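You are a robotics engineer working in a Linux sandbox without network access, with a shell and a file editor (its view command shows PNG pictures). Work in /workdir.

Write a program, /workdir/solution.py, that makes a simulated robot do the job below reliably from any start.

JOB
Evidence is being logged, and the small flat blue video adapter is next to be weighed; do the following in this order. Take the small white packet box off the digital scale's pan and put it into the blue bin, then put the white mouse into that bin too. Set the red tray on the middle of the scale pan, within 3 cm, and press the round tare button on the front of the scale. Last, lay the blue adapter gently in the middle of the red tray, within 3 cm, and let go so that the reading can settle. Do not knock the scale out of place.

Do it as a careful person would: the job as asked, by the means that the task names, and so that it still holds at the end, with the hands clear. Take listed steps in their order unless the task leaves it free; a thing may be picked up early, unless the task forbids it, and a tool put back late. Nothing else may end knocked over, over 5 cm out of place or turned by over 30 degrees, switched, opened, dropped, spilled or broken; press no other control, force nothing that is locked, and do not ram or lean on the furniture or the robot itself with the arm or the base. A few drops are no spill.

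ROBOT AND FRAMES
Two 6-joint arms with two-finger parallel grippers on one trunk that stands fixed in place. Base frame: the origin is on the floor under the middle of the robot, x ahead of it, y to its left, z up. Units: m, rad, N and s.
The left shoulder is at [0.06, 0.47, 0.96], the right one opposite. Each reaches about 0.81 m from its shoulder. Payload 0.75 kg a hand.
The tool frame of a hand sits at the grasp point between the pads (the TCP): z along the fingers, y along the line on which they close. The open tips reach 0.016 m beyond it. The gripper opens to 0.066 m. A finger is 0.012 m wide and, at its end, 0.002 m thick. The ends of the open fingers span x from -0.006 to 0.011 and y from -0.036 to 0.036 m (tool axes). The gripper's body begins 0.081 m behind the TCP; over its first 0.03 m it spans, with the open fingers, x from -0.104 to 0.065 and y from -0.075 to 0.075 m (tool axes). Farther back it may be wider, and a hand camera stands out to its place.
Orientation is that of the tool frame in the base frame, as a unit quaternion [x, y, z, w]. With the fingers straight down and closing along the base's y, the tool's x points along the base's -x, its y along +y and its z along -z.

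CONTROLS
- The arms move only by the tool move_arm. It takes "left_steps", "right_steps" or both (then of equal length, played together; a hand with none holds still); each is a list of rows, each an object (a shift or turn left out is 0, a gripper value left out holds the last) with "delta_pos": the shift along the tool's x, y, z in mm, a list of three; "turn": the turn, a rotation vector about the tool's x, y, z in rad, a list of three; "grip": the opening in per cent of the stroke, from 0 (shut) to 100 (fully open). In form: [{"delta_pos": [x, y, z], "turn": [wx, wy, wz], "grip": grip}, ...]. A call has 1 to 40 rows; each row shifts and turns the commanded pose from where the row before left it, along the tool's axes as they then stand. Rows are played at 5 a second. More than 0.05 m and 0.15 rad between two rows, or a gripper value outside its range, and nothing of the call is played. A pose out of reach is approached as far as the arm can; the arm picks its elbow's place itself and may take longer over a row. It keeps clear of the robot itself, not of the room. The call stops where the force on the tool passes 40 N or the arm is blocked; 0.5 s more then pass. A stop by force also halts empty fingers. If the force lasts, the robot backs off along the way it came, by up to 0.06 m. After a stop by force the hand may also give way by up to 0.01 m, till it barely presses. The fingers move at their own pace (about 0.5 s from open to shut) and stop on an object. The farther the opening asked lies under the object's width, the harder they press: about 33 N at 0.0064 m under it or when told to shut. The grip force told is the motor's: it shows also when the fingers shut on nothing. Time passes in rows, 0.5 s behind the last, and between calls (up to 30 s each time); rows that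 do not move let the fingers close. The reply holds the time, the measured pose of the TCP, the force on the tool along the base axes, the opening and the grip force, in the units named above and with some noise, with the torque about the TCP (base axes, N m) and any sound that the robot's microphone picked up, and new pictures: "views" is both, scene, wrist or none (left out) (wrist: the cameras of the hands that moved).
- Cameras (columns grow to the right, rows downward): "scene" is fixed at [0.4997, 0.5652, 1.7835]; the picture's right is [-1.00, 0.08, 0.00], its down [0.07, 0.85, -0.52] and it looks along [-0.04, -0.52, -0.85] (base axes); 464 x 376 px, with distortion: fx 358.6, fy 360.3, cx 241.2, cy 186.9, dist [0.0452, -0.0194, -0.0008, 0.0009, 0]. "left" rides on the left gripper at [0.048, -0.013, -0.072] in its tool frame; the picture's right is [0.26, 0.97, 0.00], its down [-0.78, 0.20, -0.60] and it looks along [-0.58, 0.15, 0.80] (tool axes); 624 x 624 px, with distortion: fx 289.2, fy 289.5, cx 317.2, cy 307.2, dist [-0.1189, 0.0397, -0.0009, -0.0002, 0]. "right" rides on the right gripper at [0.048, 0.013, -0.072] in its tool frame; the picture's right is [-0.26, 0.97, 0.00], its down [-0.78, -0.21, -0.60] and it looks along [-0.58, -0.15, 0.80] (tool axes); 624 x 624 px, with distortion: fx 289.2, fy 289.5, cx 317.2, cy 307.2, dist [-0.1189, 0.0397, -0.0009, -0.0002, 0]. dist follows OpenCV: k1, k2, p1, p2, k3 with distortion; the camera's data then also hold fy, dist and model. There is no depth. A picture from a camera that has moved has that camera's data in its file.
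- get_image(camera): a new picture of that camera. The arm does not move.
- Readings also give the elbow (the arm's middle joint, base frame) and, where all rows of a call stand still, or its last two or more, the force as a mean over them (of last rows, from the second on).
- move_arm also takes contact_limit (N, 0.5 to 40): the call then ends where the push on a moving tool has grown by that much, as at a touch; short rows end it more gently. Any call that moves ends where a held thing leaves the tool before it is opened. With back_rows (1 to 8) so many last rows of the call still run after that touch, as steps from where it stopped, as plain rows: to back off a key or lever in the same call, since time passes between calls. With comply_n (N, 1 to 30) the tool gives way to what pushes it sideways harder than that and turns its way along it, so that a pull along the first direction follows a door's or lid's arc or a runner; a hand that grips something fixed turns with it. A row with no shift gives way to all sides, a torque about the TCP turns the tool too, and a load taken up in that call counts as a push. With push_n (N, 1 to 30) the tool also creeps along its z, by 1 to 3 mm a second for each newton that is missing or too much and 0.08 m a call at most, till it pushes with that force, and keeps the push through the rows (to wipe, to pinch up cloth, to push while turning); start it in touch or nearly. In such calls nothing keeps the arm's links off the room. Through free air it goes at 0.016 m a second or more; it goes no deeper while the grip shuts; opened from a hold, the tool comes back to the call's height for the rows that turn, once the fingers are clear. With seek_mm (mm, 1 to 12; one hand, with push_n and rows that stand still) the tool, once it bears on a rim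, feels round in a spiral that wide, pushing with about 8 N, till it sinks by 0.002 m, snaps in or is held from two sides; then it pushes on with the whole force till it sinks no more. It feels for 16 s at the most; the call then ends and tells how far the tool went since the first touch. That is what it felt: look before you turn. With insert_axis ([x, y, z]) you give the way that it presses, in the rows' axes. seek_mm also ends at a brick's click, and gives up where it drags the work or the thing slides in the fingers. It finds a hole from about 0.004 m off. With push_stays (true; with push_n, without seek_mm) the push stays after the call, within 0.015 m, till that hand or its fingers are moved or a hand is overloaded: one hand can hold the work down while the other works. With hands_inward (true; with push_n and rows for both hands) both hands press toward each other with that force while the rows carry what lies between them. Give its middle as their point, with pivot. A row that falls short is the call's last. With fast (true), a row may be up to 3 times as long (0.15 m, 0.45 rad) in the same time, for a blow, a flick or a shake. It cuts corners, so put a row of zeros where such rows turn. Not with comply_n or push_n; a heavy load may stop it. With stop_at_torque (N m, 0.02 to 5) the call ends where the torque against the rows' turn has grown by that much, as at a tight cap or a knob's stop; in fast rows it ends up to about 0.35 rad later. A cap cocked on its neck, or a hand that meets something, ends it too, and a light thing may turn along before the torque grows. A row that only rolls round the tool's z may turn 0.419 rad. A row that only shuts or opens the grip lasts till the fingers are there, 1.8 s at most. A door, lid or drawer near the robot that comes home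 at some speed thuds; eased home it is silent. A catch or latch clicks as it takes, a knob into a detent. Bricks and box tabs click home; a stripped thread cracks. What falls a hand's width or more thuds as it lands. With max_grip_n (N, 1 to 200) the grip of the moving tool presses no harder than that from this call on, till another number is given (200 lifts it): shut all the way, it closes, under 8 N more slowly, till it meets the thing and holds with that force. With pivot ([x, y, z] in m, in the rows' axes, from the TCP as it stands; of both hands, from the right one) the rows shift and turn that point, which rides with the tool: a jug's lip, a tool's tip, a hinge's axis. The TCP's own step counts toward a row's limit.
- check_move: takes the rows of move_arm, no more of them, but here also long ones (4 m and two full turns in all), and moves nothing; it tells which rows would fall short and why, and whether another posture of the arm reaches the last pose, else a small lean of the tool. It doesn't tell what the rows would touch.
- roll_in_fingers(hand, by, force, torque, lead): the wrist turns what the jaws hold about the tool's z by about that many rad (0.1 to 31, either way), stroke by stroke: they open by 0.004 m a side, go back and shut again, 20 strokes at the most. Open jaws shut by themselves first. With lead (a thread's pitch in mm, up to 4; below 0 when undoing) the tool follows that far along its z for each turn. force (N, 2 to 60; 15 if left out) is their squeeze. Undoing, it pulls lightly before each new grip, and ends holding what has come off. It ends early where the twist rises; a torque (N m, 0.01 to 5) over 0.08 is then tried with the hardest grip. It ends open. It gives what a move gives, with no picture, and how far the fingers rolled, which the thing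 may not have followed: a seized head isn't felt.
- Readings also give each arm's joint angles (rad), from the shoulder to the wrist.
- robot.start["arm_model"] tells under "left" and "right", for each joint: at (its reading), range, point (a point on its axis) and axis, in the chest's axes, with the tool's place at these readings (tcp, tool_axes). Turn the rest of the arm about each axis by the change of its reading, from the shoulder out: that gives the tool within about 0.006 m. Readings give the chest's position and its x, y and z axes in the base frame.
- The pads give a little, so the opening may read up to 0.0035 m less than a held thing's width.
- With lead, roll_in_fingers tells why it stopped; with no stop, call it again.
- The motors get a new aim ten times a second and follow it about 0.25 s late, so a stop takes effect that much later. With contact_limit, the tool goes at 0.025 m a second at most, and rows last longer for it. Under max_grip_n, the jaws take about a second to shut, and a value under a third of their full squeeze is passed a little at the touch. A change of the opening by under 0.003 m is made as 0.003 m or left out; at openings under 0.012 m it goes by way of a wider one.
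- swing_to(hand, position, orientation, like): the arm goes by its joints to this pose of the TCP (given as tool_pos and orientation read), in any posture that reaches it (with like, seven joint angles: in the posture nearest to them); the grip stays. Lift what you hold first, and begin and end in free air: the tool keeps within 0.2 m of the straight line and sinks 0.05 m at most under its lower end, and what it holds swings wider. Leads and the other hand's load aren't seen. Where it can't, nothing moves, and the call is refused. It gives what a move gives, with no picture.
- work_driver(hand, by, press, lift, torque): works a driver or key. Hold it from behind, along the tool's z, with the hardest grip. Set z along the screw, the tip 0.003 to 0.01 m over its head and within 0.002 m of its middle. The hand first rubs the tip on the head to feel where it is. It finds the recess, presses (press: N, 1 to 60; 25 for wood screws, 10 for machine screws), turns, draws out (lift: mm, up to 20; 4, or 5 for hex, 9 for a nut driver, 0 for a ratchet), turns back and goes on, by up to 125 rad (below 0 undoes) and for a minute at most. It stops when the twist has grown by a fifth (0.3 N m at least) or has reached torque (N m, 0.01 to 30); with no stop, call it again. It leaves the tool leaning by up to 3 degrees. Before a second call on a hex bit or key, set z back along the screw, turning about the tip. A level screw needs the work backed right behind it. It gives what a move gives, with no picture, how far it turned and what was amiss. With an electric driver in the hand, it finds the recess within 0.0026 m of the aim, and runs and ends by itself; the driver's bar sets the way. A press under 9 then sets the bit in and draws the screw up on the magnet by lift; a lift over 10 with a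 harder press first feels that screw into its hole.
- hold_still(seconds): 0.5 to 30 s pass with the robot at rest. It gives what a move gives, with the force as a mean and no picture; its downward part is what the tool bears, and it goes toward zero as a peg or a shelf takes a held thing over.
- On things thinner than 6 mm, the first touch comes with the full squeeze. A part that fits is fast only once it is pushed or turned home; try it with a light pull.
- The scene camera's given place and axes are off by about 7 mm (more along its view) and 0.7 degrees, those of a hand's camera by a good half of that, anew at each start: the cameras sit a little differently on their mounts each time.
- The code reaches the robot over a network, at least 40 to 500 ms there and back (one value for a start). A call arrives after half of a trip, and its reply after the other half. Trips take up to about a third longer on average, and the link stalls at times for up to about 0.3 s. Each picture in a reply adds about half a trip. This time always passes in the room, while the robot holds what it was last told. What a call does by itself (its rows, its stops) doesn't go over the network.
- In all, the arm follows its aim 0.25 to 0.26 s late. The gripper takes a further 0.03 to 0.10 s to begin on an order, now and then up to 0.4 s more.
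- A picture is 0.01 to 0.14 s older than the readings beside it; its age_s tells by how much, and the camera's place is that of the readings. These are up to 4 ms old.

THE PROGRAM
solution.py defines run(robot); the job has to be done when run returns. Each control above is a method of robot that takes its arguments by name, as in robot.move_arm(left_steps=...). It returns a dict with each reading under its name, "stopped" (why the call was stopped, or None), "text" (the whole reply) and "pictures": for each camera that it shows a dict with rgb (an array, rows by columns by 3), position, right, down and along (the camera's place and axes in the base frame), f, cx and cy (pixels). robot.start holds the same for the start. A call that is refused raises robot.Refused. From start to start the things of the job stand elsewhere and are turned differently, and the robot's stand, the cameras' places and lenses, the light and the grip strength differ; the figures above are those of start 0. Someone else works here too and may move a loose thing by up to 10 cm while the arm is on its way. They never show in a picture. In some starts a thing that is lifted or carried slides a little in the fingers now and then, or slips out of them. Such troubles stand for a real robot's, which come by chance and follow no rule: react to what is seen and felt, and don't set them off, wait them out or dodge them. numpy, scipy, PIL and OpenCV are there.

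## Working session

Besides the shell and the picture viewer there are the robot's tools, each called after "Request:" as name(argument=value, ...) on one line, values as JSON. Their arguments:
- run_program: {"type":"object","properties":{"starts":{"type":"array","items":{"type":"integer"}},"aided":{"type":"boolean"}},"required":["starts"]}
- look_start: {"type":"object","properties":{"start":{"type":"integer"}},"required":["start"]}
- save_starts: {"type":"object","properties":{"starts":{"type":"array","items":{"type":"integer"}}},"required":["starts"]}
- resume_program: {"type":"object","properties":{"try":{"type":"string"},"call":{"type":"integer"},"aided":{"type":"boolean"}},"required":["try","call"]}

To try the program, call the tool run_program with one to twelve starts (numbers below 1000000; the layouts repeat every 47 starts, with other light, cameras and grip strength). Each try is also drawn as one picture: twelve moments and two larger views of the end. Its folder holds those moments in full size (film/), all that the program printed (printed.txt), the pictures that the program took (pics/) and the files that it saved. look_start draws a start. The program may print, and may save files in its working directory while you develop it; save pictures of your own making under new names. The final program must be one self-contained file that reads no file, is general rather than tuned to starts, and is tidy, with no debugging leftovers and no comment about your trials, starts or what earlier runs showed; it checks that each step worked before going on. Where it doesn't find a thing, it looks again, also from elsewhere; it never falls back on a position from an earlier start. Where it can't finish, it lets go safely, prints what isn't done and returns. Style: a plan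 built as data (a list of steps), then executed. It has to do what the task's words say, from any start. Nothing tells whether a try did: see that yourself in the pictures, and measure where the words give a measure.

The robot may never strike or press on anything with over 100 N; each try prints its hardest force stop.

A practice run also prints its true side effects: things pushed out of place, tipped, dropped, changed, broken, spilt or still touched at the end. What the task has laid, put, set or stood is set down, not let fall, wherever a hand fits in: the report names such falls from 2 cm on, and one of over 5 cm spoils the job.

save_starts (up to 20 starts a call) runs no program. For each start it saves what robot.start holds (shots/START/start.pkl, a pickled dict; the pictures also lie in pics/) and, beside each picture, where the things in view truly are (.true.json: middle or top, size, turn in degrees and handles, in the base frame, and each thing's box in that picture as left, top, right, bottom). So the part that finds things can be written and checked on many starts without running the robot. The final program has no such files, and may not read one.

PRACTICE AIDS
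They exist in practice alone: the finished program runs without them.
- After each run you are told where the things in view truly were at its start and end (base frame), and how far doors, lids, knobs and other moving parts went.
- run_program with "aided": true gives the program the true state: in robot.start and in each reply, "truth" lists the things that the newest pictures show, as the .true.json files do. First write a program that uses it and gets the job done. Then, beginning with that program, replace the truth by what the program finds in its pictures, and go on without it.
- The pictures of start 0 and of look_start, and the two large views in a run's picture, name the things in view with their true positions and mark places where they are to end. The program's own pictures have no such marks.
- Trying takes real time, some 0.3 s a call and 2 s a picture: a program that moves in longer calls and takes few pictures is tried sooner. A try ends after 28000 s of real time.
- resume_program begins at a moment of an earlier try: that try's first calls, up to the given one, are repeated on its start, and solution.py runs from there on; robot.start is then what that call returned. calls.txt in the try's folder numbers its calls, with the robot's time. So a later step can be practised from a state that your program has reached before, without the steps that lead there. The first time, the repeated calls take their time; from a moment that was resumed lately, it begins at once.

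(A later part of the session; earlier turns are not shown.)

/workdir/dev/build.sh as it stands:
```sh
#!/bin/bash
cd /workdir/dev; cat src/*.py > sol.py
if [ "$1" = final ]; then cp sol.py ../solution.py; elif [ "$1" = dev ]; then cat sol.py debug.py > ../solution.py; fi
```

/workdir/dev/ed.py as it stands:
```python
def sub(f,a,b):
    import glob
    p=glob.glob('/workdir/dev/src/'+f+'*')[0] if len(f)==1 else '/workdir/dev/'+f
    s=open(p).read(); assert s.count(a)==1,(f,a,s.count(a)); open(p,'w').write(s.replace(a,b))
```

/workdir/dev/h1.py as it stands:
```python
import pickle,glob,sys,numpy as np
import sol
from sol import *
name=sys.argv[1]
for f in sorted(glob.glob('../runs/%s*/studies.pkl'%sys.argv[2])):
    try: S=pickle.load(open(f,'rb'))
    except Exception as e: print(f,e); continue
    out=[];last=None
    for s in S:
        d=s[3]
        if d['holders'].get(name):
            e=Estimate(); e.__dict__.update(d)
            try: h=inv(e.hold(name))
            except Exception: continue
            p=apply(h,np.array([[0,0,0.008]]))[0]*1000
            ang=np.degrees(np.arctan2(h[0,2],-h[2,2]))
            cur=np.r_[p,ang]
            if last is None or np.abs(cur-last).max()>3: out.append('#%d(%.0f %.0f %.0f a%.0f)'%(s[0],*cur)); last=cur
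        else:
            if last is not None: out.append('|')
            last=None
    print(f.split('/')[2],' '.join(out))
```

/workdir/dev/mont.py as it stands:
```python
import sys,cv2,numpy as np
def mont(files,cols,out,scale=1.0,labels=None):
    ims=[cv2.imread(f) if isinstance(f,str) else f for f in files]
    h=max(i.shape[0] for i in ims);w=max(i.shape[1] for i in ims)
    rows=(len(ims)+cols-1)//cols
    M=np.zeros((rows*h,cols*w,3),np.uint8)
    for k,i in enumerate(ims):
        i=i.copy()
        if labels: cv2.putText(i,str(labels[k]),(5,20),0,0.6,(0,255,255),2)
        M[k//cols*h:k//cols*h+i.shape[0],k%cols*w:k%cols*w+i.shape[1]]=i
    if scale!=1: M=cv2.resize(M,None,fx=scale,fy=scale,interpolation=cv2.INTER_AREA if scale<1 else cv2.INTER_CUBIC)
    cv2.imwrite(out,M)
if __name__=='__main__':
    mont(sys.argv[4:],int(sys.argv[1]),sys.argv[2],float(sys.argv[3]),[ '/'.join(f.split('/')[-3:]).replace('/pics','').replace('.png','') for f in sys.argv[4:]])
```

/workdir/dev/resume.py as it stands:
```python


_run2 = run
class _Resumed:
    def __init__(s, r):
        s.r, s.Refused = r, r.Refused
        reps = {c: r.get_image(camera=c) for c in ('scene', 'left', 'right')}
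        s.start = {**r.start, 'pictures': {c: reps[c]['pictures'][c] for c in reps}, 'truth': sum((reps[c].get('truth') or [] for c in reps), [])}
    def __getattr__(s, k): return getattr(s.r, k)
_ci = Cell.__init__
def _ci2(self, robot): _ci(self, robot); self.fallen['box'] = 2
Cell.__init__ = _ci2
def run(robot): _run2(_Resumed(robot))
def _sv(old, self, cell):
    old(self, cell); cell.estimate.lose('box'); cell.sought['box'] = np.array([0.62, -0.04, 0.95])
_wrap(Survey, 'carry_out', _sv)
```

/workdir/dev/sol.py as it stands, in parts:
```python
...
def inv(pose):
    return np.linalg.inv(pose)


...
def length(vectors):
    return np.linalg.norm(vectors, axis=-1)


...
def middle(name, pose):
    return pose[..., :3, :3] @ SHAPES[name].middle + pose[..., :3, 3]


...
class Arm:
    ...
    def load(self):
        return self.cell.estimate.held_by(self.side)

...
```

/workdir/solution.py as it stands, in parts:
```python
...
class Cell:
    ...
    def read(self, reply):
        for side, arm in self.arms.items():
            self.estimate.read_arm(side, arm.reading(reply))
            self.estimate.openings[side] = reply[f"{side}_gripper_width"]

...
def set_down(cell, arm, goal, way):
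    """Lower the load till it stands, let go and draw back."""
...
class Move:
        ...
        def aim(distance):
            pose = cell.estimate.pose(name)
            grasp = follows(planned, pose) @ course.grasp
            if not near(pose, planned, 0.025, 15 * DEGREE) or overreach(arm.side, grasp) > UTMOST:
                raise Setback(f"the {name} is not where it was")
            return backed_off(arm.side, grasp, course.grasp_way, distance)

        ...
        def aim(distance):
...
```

Request:
resume_program(try="020_start322", call=62, aided=true)

```text
start 322: the program ran to its end; ended at 682 s after 133 calls; force stops 0; side effects: boxed was dropped, not set down; screen wipes box was let fall 5 cm into its place; picture: runs/024_start322/film.png
truly, at the start (base frame, m): screen wipes box middle [0.51, 0.14, 1.0], turned 180.0 degrees; parts bin middle [0.611, -0.089, 0.885], turned -93.0 degrees; mouse middle [0.433, -0.045, 0.857], turned 10.0 degrees; reject tray middle [0.41, -0.241, 0.852], turned 180.0 degrees; parcel scale pan top [0.51, 0.21, 0.945], turned -90.0 degrees; parcel scale tare button middle [0.346, 0.15, 0.904], slid to -0.0 (shut 0.0, open 0.002); video adapter middle [0.538, 0.443, 0.848], turned -78.0 degrees; parcel scale middle [0.49, 0.21, 1.05], turned -90.0 degrees
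truly, at the end (base frame, m): screen wipes box middle [0.637, -0.099, 0.899], turned 38.0 degrees; parts bin middle [0.611, -0.089, 0.885], turned -93.0 degrees; mouse middle [0.574, -0.059, 0.861], turned -77.0 degrees; reject tray middle [0.507, 0.207, 0.957], turned -33.0 degrees; parcel scale pan top [0.51, 0.21, 0.945], turned -90.0 degrees; parcel scale tare button middle [0.346, 0.15, 0.904], slid to -0.0 (shut 0.0, open 0.002); video adapter middle [0.506, 0.205, 0.956], turned -33.0 degrees; mouse middle [0.52, -0.5, 0.857], turned -95.0 degrees; parcel scale middle [0.49, 0.21, 1.05], turned -90.0 degrees; note pad middle [0.45, 0.8, 0.87], turned -160.0 degrees
truly, parts that move: parcel scale tare button slides from 0 (shut) to 2 (open) mm: -0 at the start, -0 to 2 on the way, -0 at the end; second near repair desk laptop lid turns from 0 (shut) to 130 (open) degrees: -0 at the start, -0 to -0 on the way, -0 at the end
put the box into the bin: the box has slid in the fingers, and is taken anew
```

```bash
cd /workdir; awk '/^plan/&&!s{s=1} s' runs/024_start322/dbg.txt | head -34 | cut -c1-210; cd dev; OMP_NUM_THREADS=1 python3 h1.py box 024; python3 - <<'E'
import pickle
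C=pickle.load(open('/workdir/runs/024_start322/calls.pkl','rb'))
for i,c in enumerate(C[:50]):
    for t in c[2].get('truth') or []:
        if 'wipes' in t['name']: print(i,c[0],t['centre'],t['yaw'],t.get('tilt'),t['foot_top_z']); break
    if 'sound' in c[2].get('text','') or 'thud' in c[2].get('text',''): print(i,[l for l in c[2]['text'].split('\n') if 'sound' in l or 'thud' in l])
E
```

```text
plan r:box>bin r:mouse>bin cost 8.5 tilt 37 target [ 0.662 -0.113  0.847] lean 4 11.0s
   #13 t346 r n11 to [ 0.624 -0.111  0.985] err [ 0.4 -3.9 -4.9] 0.5 F[-1.8, -0.9, 3.9] w66.0 b30/-15 e0.62
#14 look right ['box'] 1.4s | sca? 0.96/0.0 (0 -1 -0 y-0) | bin 0.86/0.4 (2 -2 0 y-0) | box 1.00/0.9 (2 -3 -0 y-2) | 0? 0.53/1.0 | 1 0.99/1.0
   #15 t349 r n2 to [ 0.622 -0.111  0.985] err [-0.5  0.3  0.5] 0.4 F[-5.2, -2.6, -8.0] w66.0 b25/-3 e0.59
   #16 t351 r n3 to [ 0.627 -0.108  0.956] err [-1.2 -0.7 -4.2] 0.3 F[2.1, 2.4, 6.1] w66.0 b29/-15 e0.67
#17 look right ['box'] 2.3s | bin 0.84/0.2 (2 -2 -0 y-0) | box 0.94/1.0 (2 -3 -0 y-1) | 0? 0.56/0.8 | 1 0.89/1.0
   #18 t354 r n1 to [ 0.628 -0.108  0.949] err [-0.6  0.3 -1.3] 0.4 F[-15.6, -7.8, 0.2] w66.0 b26/-13 e0.65
   #19 t357 r n7 to [ 0.632 -0.105  0.921] err [-0.9 -0.7 -0.3] 0.4 F[3.0, 2.2, 5.2] w66.0 b27/-13 e0.67
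   #20 grip 0 -> 49.2 force 12.1
   #21 t360 r n5 to [ 0.626 -0.11   0.955] err [ 0.5  0.3 -6.2] 0.3 F[7.2, 4.5, -8.6] w49.2 b19/-18 e0.66
#22 look right [] 4.6s | bin? 0.94/0.2 (2 -2 0 y-0) | box 0.90/0.8 (2 -3 -0 y-0 t0/0) | 0? 0.49/0.5 | 1? 0.94/0.7
   #23 t368 r n4 to [ 0.627 -0.109  0.943] err [ 0.4 -1.   5.3] 0.3 F[0.9, 0.5, 4.8] w49.2 touch b19/-18 e0.66
   #24 grip 62 -> 62.2 force 0.0
   #25 t372 r n11 to [ 0.602 -0.125  1.058] err [-0.7  1.   4.8] 0.5 F[2.2, 2.2, -6.7] w62.2 b19/-6 e0.51
SETBACK the box has slid in the fingers, and is taken anew
plan r:mouse>bin cost 4.9 tilt 32 target [ 0.575 -0.063  0.85 ] lean 7 4.1s
   #26 t382 r n12 to [ 0.438 -0.075  0.92 ] err [ 0.9 -1.6  1.9] 0.5 F[2.5, 0.8, 6.6] w66.0 b23/-7 e1.19
#27 look right ['mouse'] 2.9s | sca 0.97/0.4 (0 -1 -0 y-0) | bin? 1.00/0.2 (2 -2 0 y-0) | mou 0.88/1.0 (-0 -1 1 y-0) | 0 0.84/1.0 | 1 0.80/1.0
   #28 t387 r n1 to [ 0.436 -0.074  0.92 ] err [ 0.3 -0.2 -0.1] 0.4 F[2.2, 0.4, 5.0] w66.0 b23/-6 e1.20
   #29 t388 r n3 to [ 0.435 -0.064  0.892] err [-0.8  0.  -0.4] 0.2 F[3.0, 0.9, 5.7] w66.0 b25/-11 e1.21
#30 look right ['mouse'] 3.1s | sca 0.92/0.4 (0 -1 0 y-0) | bin? 1.00/0.1 (2 -2 -0 y-0) | mou 0.80/1.0 (-0 -1 1 y-1) | 0 0.89/1.0 | 1 0.94/1.0
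   #31 t393 r n1 to [ 0.435 -0.063  0.885] err [ 0.  -0.  -0.3] 0.2 F[1.7, 0.4, 6.3] w66.0 b24/-8 e1.21
   #32 t395 r n7 to [ 0.434 -0.054  0.859] err [-1.  -1.2 -0.8] 0.4 F[-5.1, -5.7, 6.2] w66.0 b23/-9 e1.22
   #33 grip 0 -> 60.6 force 22.8
   #34 t399 r n5 to [ 0.435 -0.065  0.891] err [-0.4  0.8 -2.2] 0.3 F[11.6, 11.2, -8.3] w60.6 b20/-13 e1.22
#35 look right [] 1.0s | sca 0.93/0.3 (0 -1 0 y-0) | bin? 0.89/0.1 (2 -2 -0 y0) | mou 0.69/1.0 (0 -4 1 y1 t2/0) | 0? 0.82/0.7 | 1? 0.95/0.8
plan r:mouse>bin cost 3.1 tilt 90 target [ 0.574 -0.062  0.85 ] lean 9 2.9s
   #36 t412 r n28 to [ 0.561 -0.071  0.977] err [-3.3  0.7  1.9] 1.4 F[-3.3, -2.3, 3.1] w60.6 b23/-10 e0.60
#37 look right ['bin'] 1.7s | sca? 1.00/0.0 (0 -1 0 y-0) | bin? 0.94/0.2 (1 -3 -0 y0) | mou 0.72/1.0 (0 -1 2 y1 t10/10) | box? 1.00/0.4 (1 -3 0 y-0) | 0? 0.80/0.7 | 1? 0.95/0.8
#38 look scene ['bin'] 1.0s | sca 0.99/1.0 (1 -1 -0 y-0) | bin 0.63/0.5 (1 -3 -0 y1) | tra 1.00/1.0 (0 -2 1 y-0) | mou 0.97/0.6 (-1 -1 2 y1 t10/10) | ada 1.00/1.0 (2 1 -0 y-1) | box 1.00/0.5 (2 -3 0 y0)
   #39 t417 r n1 to [ 0.562 -0.073  0.978] err [-0.2  0.1 -2.4] 0.4 F[-9.5, -8.2, -0.2] w60.6 b19/-9 e0.57
   #40 t419 r n5 to [ 0.567 -0.069  0.928] err [1.2 0.5 1.7] 0.5 F[3.5, 3.1, 5.1] w60.6 b19/-6 e0.66
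   #41 t421 r n4 to [ 0.569 -0.068  0.888] err [ 0.  -0.4  0.9] 0.4 F[2.0, 2.7, 4.1] w60.6 b26/-17 e0.74
#42 look right ['bin'] 1.1s | bin? 1.00/0.1 (1 -3 0 y0) | mou 0.76/1.0 (1 -3 1 y1 t10/10) | box 1.00/0.4 (1 -2 0 y-0) | 0? 0.81/0.7 | 1? 0.78/0.8
024_start322 #22(-13 -0 71 a37) |
0 start [0.644, -0.092, 0.899] 39.0 0 [0.844, 0.954]
1 move_arm [0.644, -0.092, 0.899] 39.0 0 [0.844, 0.954]
2 get_image [0.644, -0.092, 0.899] 39.0 0 [0.844, 0.954]
3 get_image [0.644, -0.092, 0.899] 39.0 0 [0.844, 0.954]
4 get_image [0.644, -0.092, 0.899] 39.0 0 [0.844, 0.954]
5 get_image [0.644, -0.092, 0.899] 39.0 0 [0.844, 0.954]
6 get_image [0.644, -0.092, 0.899] 39.0 0 [0.844, 0.954]
7 move_arm [0.644, -0.092, 0.899] 39.0 0 [0.844, 0.954]
8 get_image [0.644, -0.092, 0.899] 39.0 0 [0.844, 0.954]
9 move_arm [0.644, -0.092, 0.899] 39.0 0 [0.844, 0.954]
10 get_image [0.644, -0.092, 0.899] 39.0 0 [0.844, 0.954]
11 move_arm [0.644, -0.092, 0.899] 39.0 0 [0.844, 0.954]
12 get_image [0.644, -0.092, 0.899] 39.0 0 [0.844, 0.954]
13 move_arm [0.644, -0.092, 0.899] 39.0 0 [0.844, 0.954]
14 get_image [0.644, -0.092, 0.899] 39.0 0 [0.844, 0.954]
15 move_arm [0.644, -0.092, 0.899] 39.0 0 [0.844, 0.954]
16 move_arm [0.644, -0.092, 0.899] 39.0 0 [0.844, 0.954]
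17 get_image [0.644, -0.092, 0.899] 39.0 0 [0.844, 0.954]
18 move_arm [0.644, -0.092, 0.899] 39.0 0 [0.844, 0.954]
19 move_arm [0.644, -0.092, 0.899] 39.0 0 [0.844, 0.954]
20 move_arm [0.644, -0.092, 0.899] 38.0 0 [0.844, 0.954]
21 move_arm [0.636, -0.098, 0.9] 38.0 0 [0.845, 0.955]
22 get_image [0.636, -0.098, 0.9] 38.0 0 [0.845, 0.955]
23 move_arm [0.637, -0.099, 0.899] 38.0 0 [0.844, 0.954]
24 move_arm [0.637, -0.099, 0.899] 38.0 0 [0.844, 0.954]
25 move_arm [0.637, -0.099, 0.899] 38.0 0 [0.844, 0.954]
26 move_arm [0.637, -0.099, 0.899] 38.0 0 [0.844, 0.954]
27 get_image [0.637, -0.099, 0.899] 38.0 0 [0.844, 0.954]
28 move_arm [0.637, -0.099, 0.899] 38.0 0 [0.844, 0.954]
29 move_arm [0.637, -0.099, 0.899] 38.0 0 [0.844, 0.954]
30 get_image [0.637, -0.099, 0.899] 38.0 0 [0.844, 0.954]
31 move_arm [0.637, -0.099, 0.899] 38.0 0 [0.844, 0.954]
32 move_arm [0.637, -0.099, 0.899] 38.0 0 [0.844, 0.954]
33 move_arm [0.637, -0.099, 0.899] 38.0 0 [0.844, 0.954]
34 move_arm [0.637, -0.099, 0.899] 38.0 0 [0.844, 0.954]
35 get_image [0.637, -0.099, 0.899] 38.0 0 [0.844, 0.954]
36 move_arm [0.637, -0.099, 0.899] 38.0 0 [0.844, 0.954]
37 get_image [0.637, -0.099, 0.899] 38.0 0 [0.844, 0.954]
38 get_image [0.637, -0.099, 0.899] 38.0 0 [0.844, 0.954]
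39 move_arm [0.637, -0.099, 0.899] 38.0 0 [0.844, 0.954]
40 move_arm [0.637, -0.099, 0.899] 38.0 0 [0.844, 0.954]
41 move_arm [0.637, -0.099, 0.899] 38.0 0 [0.844, 0.954]
42 get_image [0.637, -0.099, 0.899] 38.0 0 [0.844, 0.954]
43 move_arm [0.637, -0.099, 0.899] 38.0 0 [0.844, 0.954]
44 move_arm [0.637, -0.099, 0.899] 38.0 0 [0.844, 0.954]
45 move_arm [0.637, -0.099, 0.899] 38.0 0 [0.844, 0.954]
46 move_arm [0.637, -0.099, 0.899] 38.0 0 [0.844, 0.954]
47 get_image [0.637, -0.099, 0.899] 38.0 0 [0.844, 0.954]
48 move_arm [0.637, -0.099, 0.899] 38.0 0 [0.844, 0.954]
49 get_image [0.637, -0.099, 0.899] 38.0 0 [0.844, 0.954]
```

```bash
cd /workdir/dev; python3 - <<'E'
from ed import sub
sub('i', '''        self.courses[name], self.fallen[name] = course, 0
''', '''        self.courses[name] = course
''')
sub('j', '''        set_down(cell, arm, aim(0.0), course.target_way)
''', '''        set_down(cell, arm, aim(0.0), course.target_way)
        cell.fallen[self.name] = 0
''')
E
bash build.sh dev; cat resume.py >> ../solution.py; python3 -c "import ast;ast.parse(open('../solution.py').read())"
```

```text
(no output)
```

Request:
resume_program(try="020_start322", call=62, aided=true)

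```text
start 322: the program ran to its end; ended at 828 s after 170 calls; force stops 0; side effects: boxed was dropped, not set down; screen wipes box was let fall 5 cm into its place; picture: runs/025_start322/film.png
truly, at the start (base frame, m): screen wipes box middle [0.51, 0.14, 1.0], turned 180.0 degrees; parts bin middle [0.611, -0.089, 0.885], turned -93.0 degrees; mouse middle [0.433, -0.045, 0.857], turned 10.0 degrees; reject tray middle [0.41, -0.241, 0.852], turned 180.0 degrees; parcel scale pan top [0.51, 0.21, 0.945], turned -90.0 degrees; parcel scale tare button middle [0.346, 0.15, 0.904], slid to -0.0 (shut 0.0, open 0.002); video adapter middle [0.538, 0.443, 0.848], turned -78.0 degrees; parcel scale middle [0.49, 0.21, 1.05], turned -90.0 degrees
truly, at the end (base frame, m): screen wipes box middle [0.652, -0.103, 0.899], turned 44.0 degrees; parts bin middle [0.611, -0.088, 0.885], turned -93.0 degrees; mouse middle [0.578, -0.084, 0.861], turned -70.0 degrees; reject tray middle [0.509, 0.207, 0.957], turned -34.0 degrees; parcel scale pan top [0.51, 0.21, 0.945], turned -90.0 degrees; parcel scale tare button middle [0.346, 0.15, 0.904], slid to -0.0 (shut 0.0, open 0.002); video adapter middle [0.509, 0.206, 0.956], turned -34.0 degrees; mouse middle [0.52, -0.5, 0.857], turned -95.0 degrees; parcel scale middle [0.49, 0.21, 1.05], turned -90.0 degrees; note pad middle [0.45, 0.8, 0.87], turned -160.0 degrees
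truly, parts that move: parcel scale tare button slides from 0 (shut) to 2 (open) mm: -0 at the start, -0 to 2 on the way, -0 at the end; second near repair desk laptop lid turns from 0 (shut) to 130 (open) degrees: -0 at the start, -0 to -0 on the way, -0 at the end
put the mouse into the bin: the mouse slipped out of the fingers
put the tray on the scale: the tray has slid in the fingers, and is taken anew
```

```bash
cd /workdir; grep -n "plan\|SETB\|STOP\|grip" runs/025_start322/dbg.txt | cut -c1-150 | head -40; cd dev; for n in box tray; do OMP_NUM_THREADS=1 python3 h1.py $n 025; done; python3 - <<'E'
import pickle
C=pickle.load(open('/workdir/runs/025_start322/calls.pkl','rb'))
for key in ('wipes','reject'):
  last=None
  for i,c in enumerate(C):
    for t in c[2].get('truth') or []:
        if key in t['name']:
            cur=(t['centre'],t['yaw'],t.get('tilt'),t['foot_top_z'])
            if cur!=last: print(key,i,*cur)
            last=cur; break
E
```

```text
14:plan r:box>bin r:mouse>bin cost 7.2 tilt 33 target [ 0.655 -0.106  0.846] lean 3 11.4s
23:   #21 grip 0 -> 49.2 force 12.1
26:plan r:box>bin r:mouse>bin cost 4.1 tilt 90 target [ 0.653 -0.106  0.848] lean 3 10.2s
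36:   #33 grip 62 -> 62.2 force 0.2
39:plan r:mouse>bin cost 2.7 tilt 9 target [ 0.574 -0.085  0.854] lean 10 3.7s
47:   #44 grip 0 -> 60.6 force 22.5
48:   #45 STOP ['stopped in row 6 (right hand): the held thing left the tool; the commanded pose is now the measured one']
49:SETBACK the mouse slipped out of the fingers
52:plan r:mouse>bin cost 2.8 tilt 31 target [ 0.571 -0.09   0.854] lean 10 3.9s
61:   #56 grip 0 -> 60.4 force 23.0
64:plan r:mouse>bin cost 2.0 tilt 90 target [ 0.571 -0.09   0.856] lean 12 3.2s
74:   #68 grip 66 -> 66.0 force 0.0
77:plan r:tray>scale cost 28.6 tilt 50 target [0.505 0.201 0.961] lean 9 13.0s
78:plan r:tray>scale l:tray>scale cost 3.5 tilt 46 target [0.459 0.146 0.946] lean 1 14.5s
86:   #79 grip 0 -> 2.2 force 22.5
90:   #83 grip 28 -> 28.2 force 0.0
92:SETBACK the tray has slid in the fingers, and is taken anew
93:plan r:tray>scale cost 28.8 tilt 48 target [0.501 0.2   0.96 ] lean 10 12.9s
94:plan r:tray>scale l:tray>scale cost 3.4 tilt 45 target [0.455 0.145 0.947] lean 1 13.2s
102:   #92 grip 0 -> 2.2 force 23.5
105:plan r:tray>scale l:tray>scale cost 0.6 tilt 90 target [0.455 0.145 0.947] lean 1 12.0s
115:   #105 grip 28 -> 28.2 force 0.0
118:plan l:tray>scale cost 0.1 tilt 1 target [0.51  0.208 0.945] lean 0 4.0s
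127:   #117 grip 0 -> 2.2 force 23.1
130:plan l:tray>scale cost 0.0 tilt 90 target [0.511 0.209 0.945] lean 0 2.9s
140:   #129 grip 28 -> 28.2 force 0.0
147:   #136 grip 0 -> 0.0 force 13.6
154:plan l:adapter>tray cost 2.7 tilt 22 target [0.506 0.202 0.951] lean 0 4.2s
162:   #150 grip 0 -> 39.2 force 13.6
165:plan l:adapter>tray cost 0.4 tilt 90 target [0.513 0.211 0.951] lean 0 3.1s
175:   #163 grip 52 -> 52.2 force 0.0
025_start322 #23(-17 -0 69 a33) |
025_start322 #81(-25 38 19 a45) | #94(-23 39 20 a45) | #119(2 38 17 a0) |
wipes 0 [0.644, -0.092, 0.899] 39.0 0 [0.844, 0.954]
wipes 22 [0.636, -0.097, 0.921] 39.0 1 [0.865, 0.976]
wipes 24 [0.629, -0.114, 1.015] 44.0 4 [0.958, 1.073]
wipes 27 [0.626, -0.116, 1.014] 45.0 4 [0.956, 1.071]
wipes 28 [0.644, -0.106, 0.965] 44.0 4 [0.907, 1.022]
wipes 29 [0.647, -0.103, 0.917] 45.0 3 [0.86, 0.974]
wipes 31 [0.65, -0.101, 0.917] 45.0 4 [0.86, 0.975]
wipes 32 [0.65, -0.101, 0.9] 44.0 3 [0.844, 0.956]
wipes 33 [0.652, -0.103, 0.899] 44.0 0 [0.844, 0.954]
reject 0 [0.41, -0.241, 0.852] 180.0 0 [0.84, 0.865]
reject 79 [0.41, -0.241, 0.853] -180.0 0 [0.84, 0.865]
reject 80 [0.399, -0.241, 0.883] -180.0 1 [0.87, 0.896]
reject 82 [0.4, -0.24, 0.853] -179.0 0 [0.84, 0.866]
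reject 83 [0.4, -0.24, 0.852] -179.0 0 [0.84, 0.865]
reject 92 [0.4, -0.239, 0.853] -179.0 0 [0.84, 0.865]
reject 93 [0.377, -0.242, 0.875] -179.0 0 [0.862, 0.888]
reject 95 [0.437, 0.109, 1.079] -96.0 1 [1.064, 1.093]
reject 96 [0.439, 0.114, 1.071] -96.0 1 [1.058, 1.085]
reject 98 [0.44, 0.114, 1.071] -96.0 1 [1.057, 1.085]
reject 99 [0.441, 0.114, 1.064] -96.0 0 [1.051, 1.077]
reject 100 [0.448, 0.136, 1.021] -95.0 1 [1.006, 1.035]
reject 101 [0.452, 0.142, 0.98] -95.0 1 [0.966, 0.993]
reject 103 [0.454, 0.142, 0.969] -95.0 1 [0.956, 0.983]
reject 104 [0.454, 0.146, 0.958] -96.0 1 [0.945, 0.971]
reject 105 [0.454, 0.146, 0.957] -96.0 0 [0.945, 0.97]
reject 117 [0.453, 0.146, 0.958] -96.0 0 [0.945, 0.97]
reject 118 [0.452, 0.147, 0.99] -96.0 1 [0.977, 1.003]
reject 120 [0.475, 0.23, 1.068] -34.0 1 [1.053, 1.082]
reject 122 [0.475, 0.23, 1.067] -34.0 1 [1.053, 1.082]
reject 123 [0.481, 0.229, 1.067] -34.0 1 [1.054, 1.081]
reject 124 [0.503, 0.212, 1.013] -34.0 1 [0.999, 1.027]
reject 125 [0.507, 0.208, 0.971] -34.0 1 [0.957, 0.985]
reject 128 [0.509, 0.207, 0.957] -34.0 0 [0.945, 0.97]
```

```bash
cd /workdir; sed -n 79,104p runs/025_start322/dbg.txt | cut -c1-200; python3 dev/mont.py 3 /tmp/m3.png 0.8 runs/025_start322/v{076,081,094}.jpg && echo ok
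```

```text
   #72 t546 r n12 to [ 0.358 -0.205  0.925] err [-1.9 -3.6 -0.6] 0.6 F[-0.1, 2.1, 5.5] w32.0 b21/-0 e2.03
#73 look right ['tray'] 2.3s | bin 0.80/0.4 (6 -2 0 y1) | tra 0.90/0.9 (1 -4 0 y-1) | 0 0.95/1.0 | 1 0.76/1.0
   #74 t549 r n1 to [ 0.359 -0.206  0.925] err [0.1 1.2 0.2] 0.4 F[-5.2, -10.4, -0.6] w32.0 b20/5 e2.00
   #75 t551 r n3 to [ 0.37  -0.206  0.897] err [ 0.1 -2.5 -0.7] 0.5 F[-1.0, 3.0, 7.0] w32.0 b20/-2 e2.03
#76 look right ['tray'] 2.2s | bin 0.64/0.3 (5 -2 -0 y0) | tra 0.75/0.6 (-14 -3 1 y-0) | 0 0.95/1.0 | 1 0.90/1.0
   #77 t555 r n2 to [ 0.357 -0.206  0.89 ] err [ 1.1  0.  -0.2] 0.2 F[2.8, 1.4, 5.5] w32.0 b17/1 e2.05
   #78 t557 r n7 to [ 0.367 -0.206  0.864] err [-0.9 -0.   0.6] 0.3 F[-1.6, 1.4, 5.9] w32.0 b17/2 e2.05
   #79 grip 0 -> 2.2 force 22.5
   #80 t560 r n5 to [ 0.354 -0.206  0.897] err [ 0.2 -0.  -1.5] 0.3 F[3.5, 1.9, -9.5] w2.2 b15/1 e2.05
#81 look right [] 1.3s | sca? 1.00/0.0 (0 -1 -0 y-0) | bin 0.92/0.3 (5 -2 0 y1) | tra 1.00/0.4 (1 -3 -1 y0 t1/1) | 0? 1.00/0.3 | 1? 0.72/1.0
   #82 t566 r n17 to [ 0.355 -0.207  0.861] err [0.3 1.2 3.1] 0.6 F[1.1, 1.3, 7.3] w2.2 touch b15/1 e2.07
   #83 grip 28 -> 28.2 force 0.0
   #84 t570 r n11 to [ 0.355 -0.205  0.975] err [-0.6  1.5  2.5] 0.4 F[2.0, 1.1, -9.5] w28.2 b18/3 e1.94
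SETBACK the tray has slid in the fingers, and is taken anew
plan r:tray>scale cost 28.8 tilt 48 target [0.501 0.2   0.96 ] lean 10 12.9s
plan r:tray>scale l:tray>scale cost 3.4 tilt 45 target [0.455 0.145 0.947] lean 1 13.2s
   #85 t599 r n4 to [ 0.326 -0.206  0.911] err [-0.3 -1.6  0.2] 0.4 F[1.0, 1.7, 6.6] w32.2 b20/1 e2.09
#86 look right ['tray'] 3.0s | sca? 1.00/0.0 (0 -1 0 y-0) | bin? 0.40/0.4 (5 -2 0 y1) | tra 0.87/0.9 (1 -4 0 y-1) | 0 0.92/1.0 | 1 0.86/1.0
   #87 t603 r n1 to [ 0.327 -0.206  0.911] err [-0.3  2.5  0.9] 0.5 F[-4.8, -11.3, 0.8] w32.2 b19/4 e2.07
   #88 t605 r n3 to [ 0.348 -0.206  0.889] err [ 1.  -1.8 -0.4] 0.3 F[-7.0, -8.0, 4.5] w32.2 b18/1 e2.06
#89 look right ['tray'] 2.6s | bin? 0.42/0.3 (5 -2 0 y1) | tra 0.85/0.8 (1 -4 1 y-0) | 0 0.95/1.0 | 1 0.93/1.0
   #90 t609 r n1 to [ 0.352 -0.206  0.884] err [0.3 0.5 0.4] 0.2 F[-6.5, -8.5, 4.4] w32.2 b19/5 e2.06
   #91 t611 r n8 to [ 0.372 -0.206  0.864] err [0.1 0.7 0.8] 0.4 F[-6.2, -7.6, 5.7] w32.2 b20/9 e2.03
   #92 grip 0 -> 2.2 force 23.5
   #93 t614 r n5 to [ 0.349 -0.205  0.891] err [ 0.1 -1.8 -2.8] 0.5 F[8.2, 9.0, -8.6] w2.2 b14/6 e2.07
#94 look right [] 1.2s | sca? 0.99/0.0 (0 -1 -0 y-0) | bin 0.99/0.2 (6 -1 0 y1) | tra 1.00/0.3 (1 -4 -1 y-0 t1/0) | 0? 1.00/0.3 | 1? 0.78/1.0
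ok
```

View /tmp/m3.png

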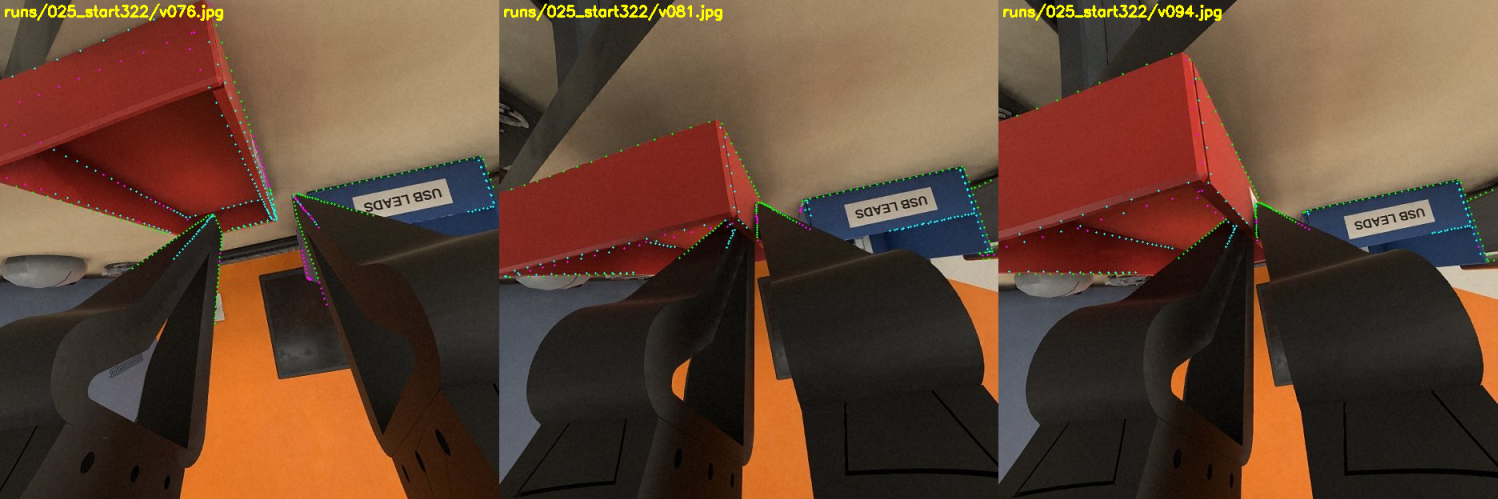

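```bash
cd /workdir/dev; python3 - <<'E'
from ed import sub
sub('i', '''        self.fallen = Counter()  # the things that slipped, with the tries left to take up one that fell into its place
''', '')
sub('i', '''        self.fallen[name] = 2
''', '')
sub('i', '''            self.fallen[name] = 0
''', '')
sub('j', ''' and not cell.fallen[self.name]
''', '''
''')
sub('j', '''            cell.fallen -= Counter([self.name])
''', '')
sub('j', '''        cell.fallen[self.name] = 0
''', '')
sub('j', '''        pinch = inv(arm.hold)[:3, 3]
''', '''        hold = arm.hold
''')
sub('j', '''        if length(inv(arm.hold)[:3, 3] - pinch) > 0.012:
''', '''        if middle(name, arm.tool @ hold)[2] - middle(name, arm.tool @ arm.hold)[2] > 0.012:
''')
sub('j', '''has slid in the fingers, and is taken anew''', '''has sunk in the fingers, and is taken anew''')
E
grep -n fallen src/*; bash build.sh dev; awk 'length>120' sol.py; diff -r old/src_e src; OMP_NUM_THREADS=1 timeout 500 python3 fake.py | tail -5
```

```text
diff -r old/src_e/e_estimate.py src/e_estimate.py
191a192,198
>     def hidden(self, name):
>         """Whether other bodies cover most of the thing, so that its edges may well be theirs."""
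>         bodies = self.bodies()
>         shape, pose = bodies.pop(name)
>         inner = apply(pose, (shape.points + shape.middle) / 2)
>         return np.any([other.hits(place, inner).any(0) for other, place in bodies.values()], axis=0).mean() > 0.55
> 
211a219,220
>         if name == "box" and self.hidden(name):
>             return False
diff -r old/src_e/f_search.py src/f_search.py
74c74,76
<         if support < needed or share < 0.35 or (SHAPES[name].colour == "white" and not trial.looks_white(name)):
---
>         if support < needed or share < 0.35 or (name == "box" and trial.hidden(name)):
>             continue
>         if SHAPES[name].colour == "white" and not trial.looks_white(name):
diff -r old/src_e/g_planning.py src/g_planning.py
20c20
<     "box": [Handling((((0, 0, 0.055), 1, 0.02),), 0.05, 0.066, 0.062, (0.03, 0.05), 14, 5 * DEGREE)],
---
>     "box": [Handling((((0, 0, 0.055), 1, 0.02),), 0.05, 0.066, 0.062, (0.035, 0.055), 14, 5 * DEGREE)],
104,105c104,105
<         spot[:, 2] = (heights.max(-1) - np.interp(depth, (-1, 1), handling.tip_depths)
<                       + 0.005 * np.abs(np.sin(tilt)) + TIP * np.cos(tilt)
---
>         tip_depth = np.interp(depth, (-1, 1), handling.tip_depths)
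>         spot[:, 2] = (heights.max(-1) - tip_depth + 0.005 * np.abs(np.sin(tilt)) + TIP * np.cos(tilt)
110a111
>         cost += excess(handling.tip_depths[1], tip_depth, 0.008)  # a deep hold leaves a thing room to slide
133c134
<         return cost + worst
---
>         return cost + worst + excess(joints_of(self.side, place)[..., 4], 2.05, 0.05)  # the wrist's flex further back
diff -r old/src_e/j_steps.py src/j_steps.py
21a22,29
> def let_go(cell, arm):
>     """Set a load down on what lies under it."""
>     if arm.load:
>         corners = apply(cell.estimate.pose(arm.load), SHAPES[arm.load].corners)
>         height = (corners[:, 2] - cell.estimate.ground(arm.load, corners)).min()
>         set_down(cell, arm, shift(arm.tool, -height * UP), UP)
> 
> 
153a162
>         hold = arm.hold
155a165,167
>         if middle(name, arm.tool @ hold)[2] - middle(name, arm.tool @ arm.hold)[2] > 0.012:
>             let_go(cell, arm)
>             raise Setback(f"the {name} has sunk in the fingers, and is taken anew")
263,270d274
< 
< 
< def let_go(cell, arm):
<     """Set a load down on what lies under it."""
<     if arm.load:
<         corners = apply(cell.estimate.pose(arm.load), SHAPES[arm.load].corners)
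<         height = (corners[:, 2] - cell.estimate.ground(arm.load, corners)).min()
<         set_down(cell, arm, shift(arm.tool, -height * UP), UP)
put the box into the bin 249 30.507537126541138
put the mouse into the bin 435 6.3384270668029785
put the tray on the scale 680 18.404825925827026
press the tare button 782 0.5720512866973877
put the adapter into the tray 1007 7.525616407394409
```

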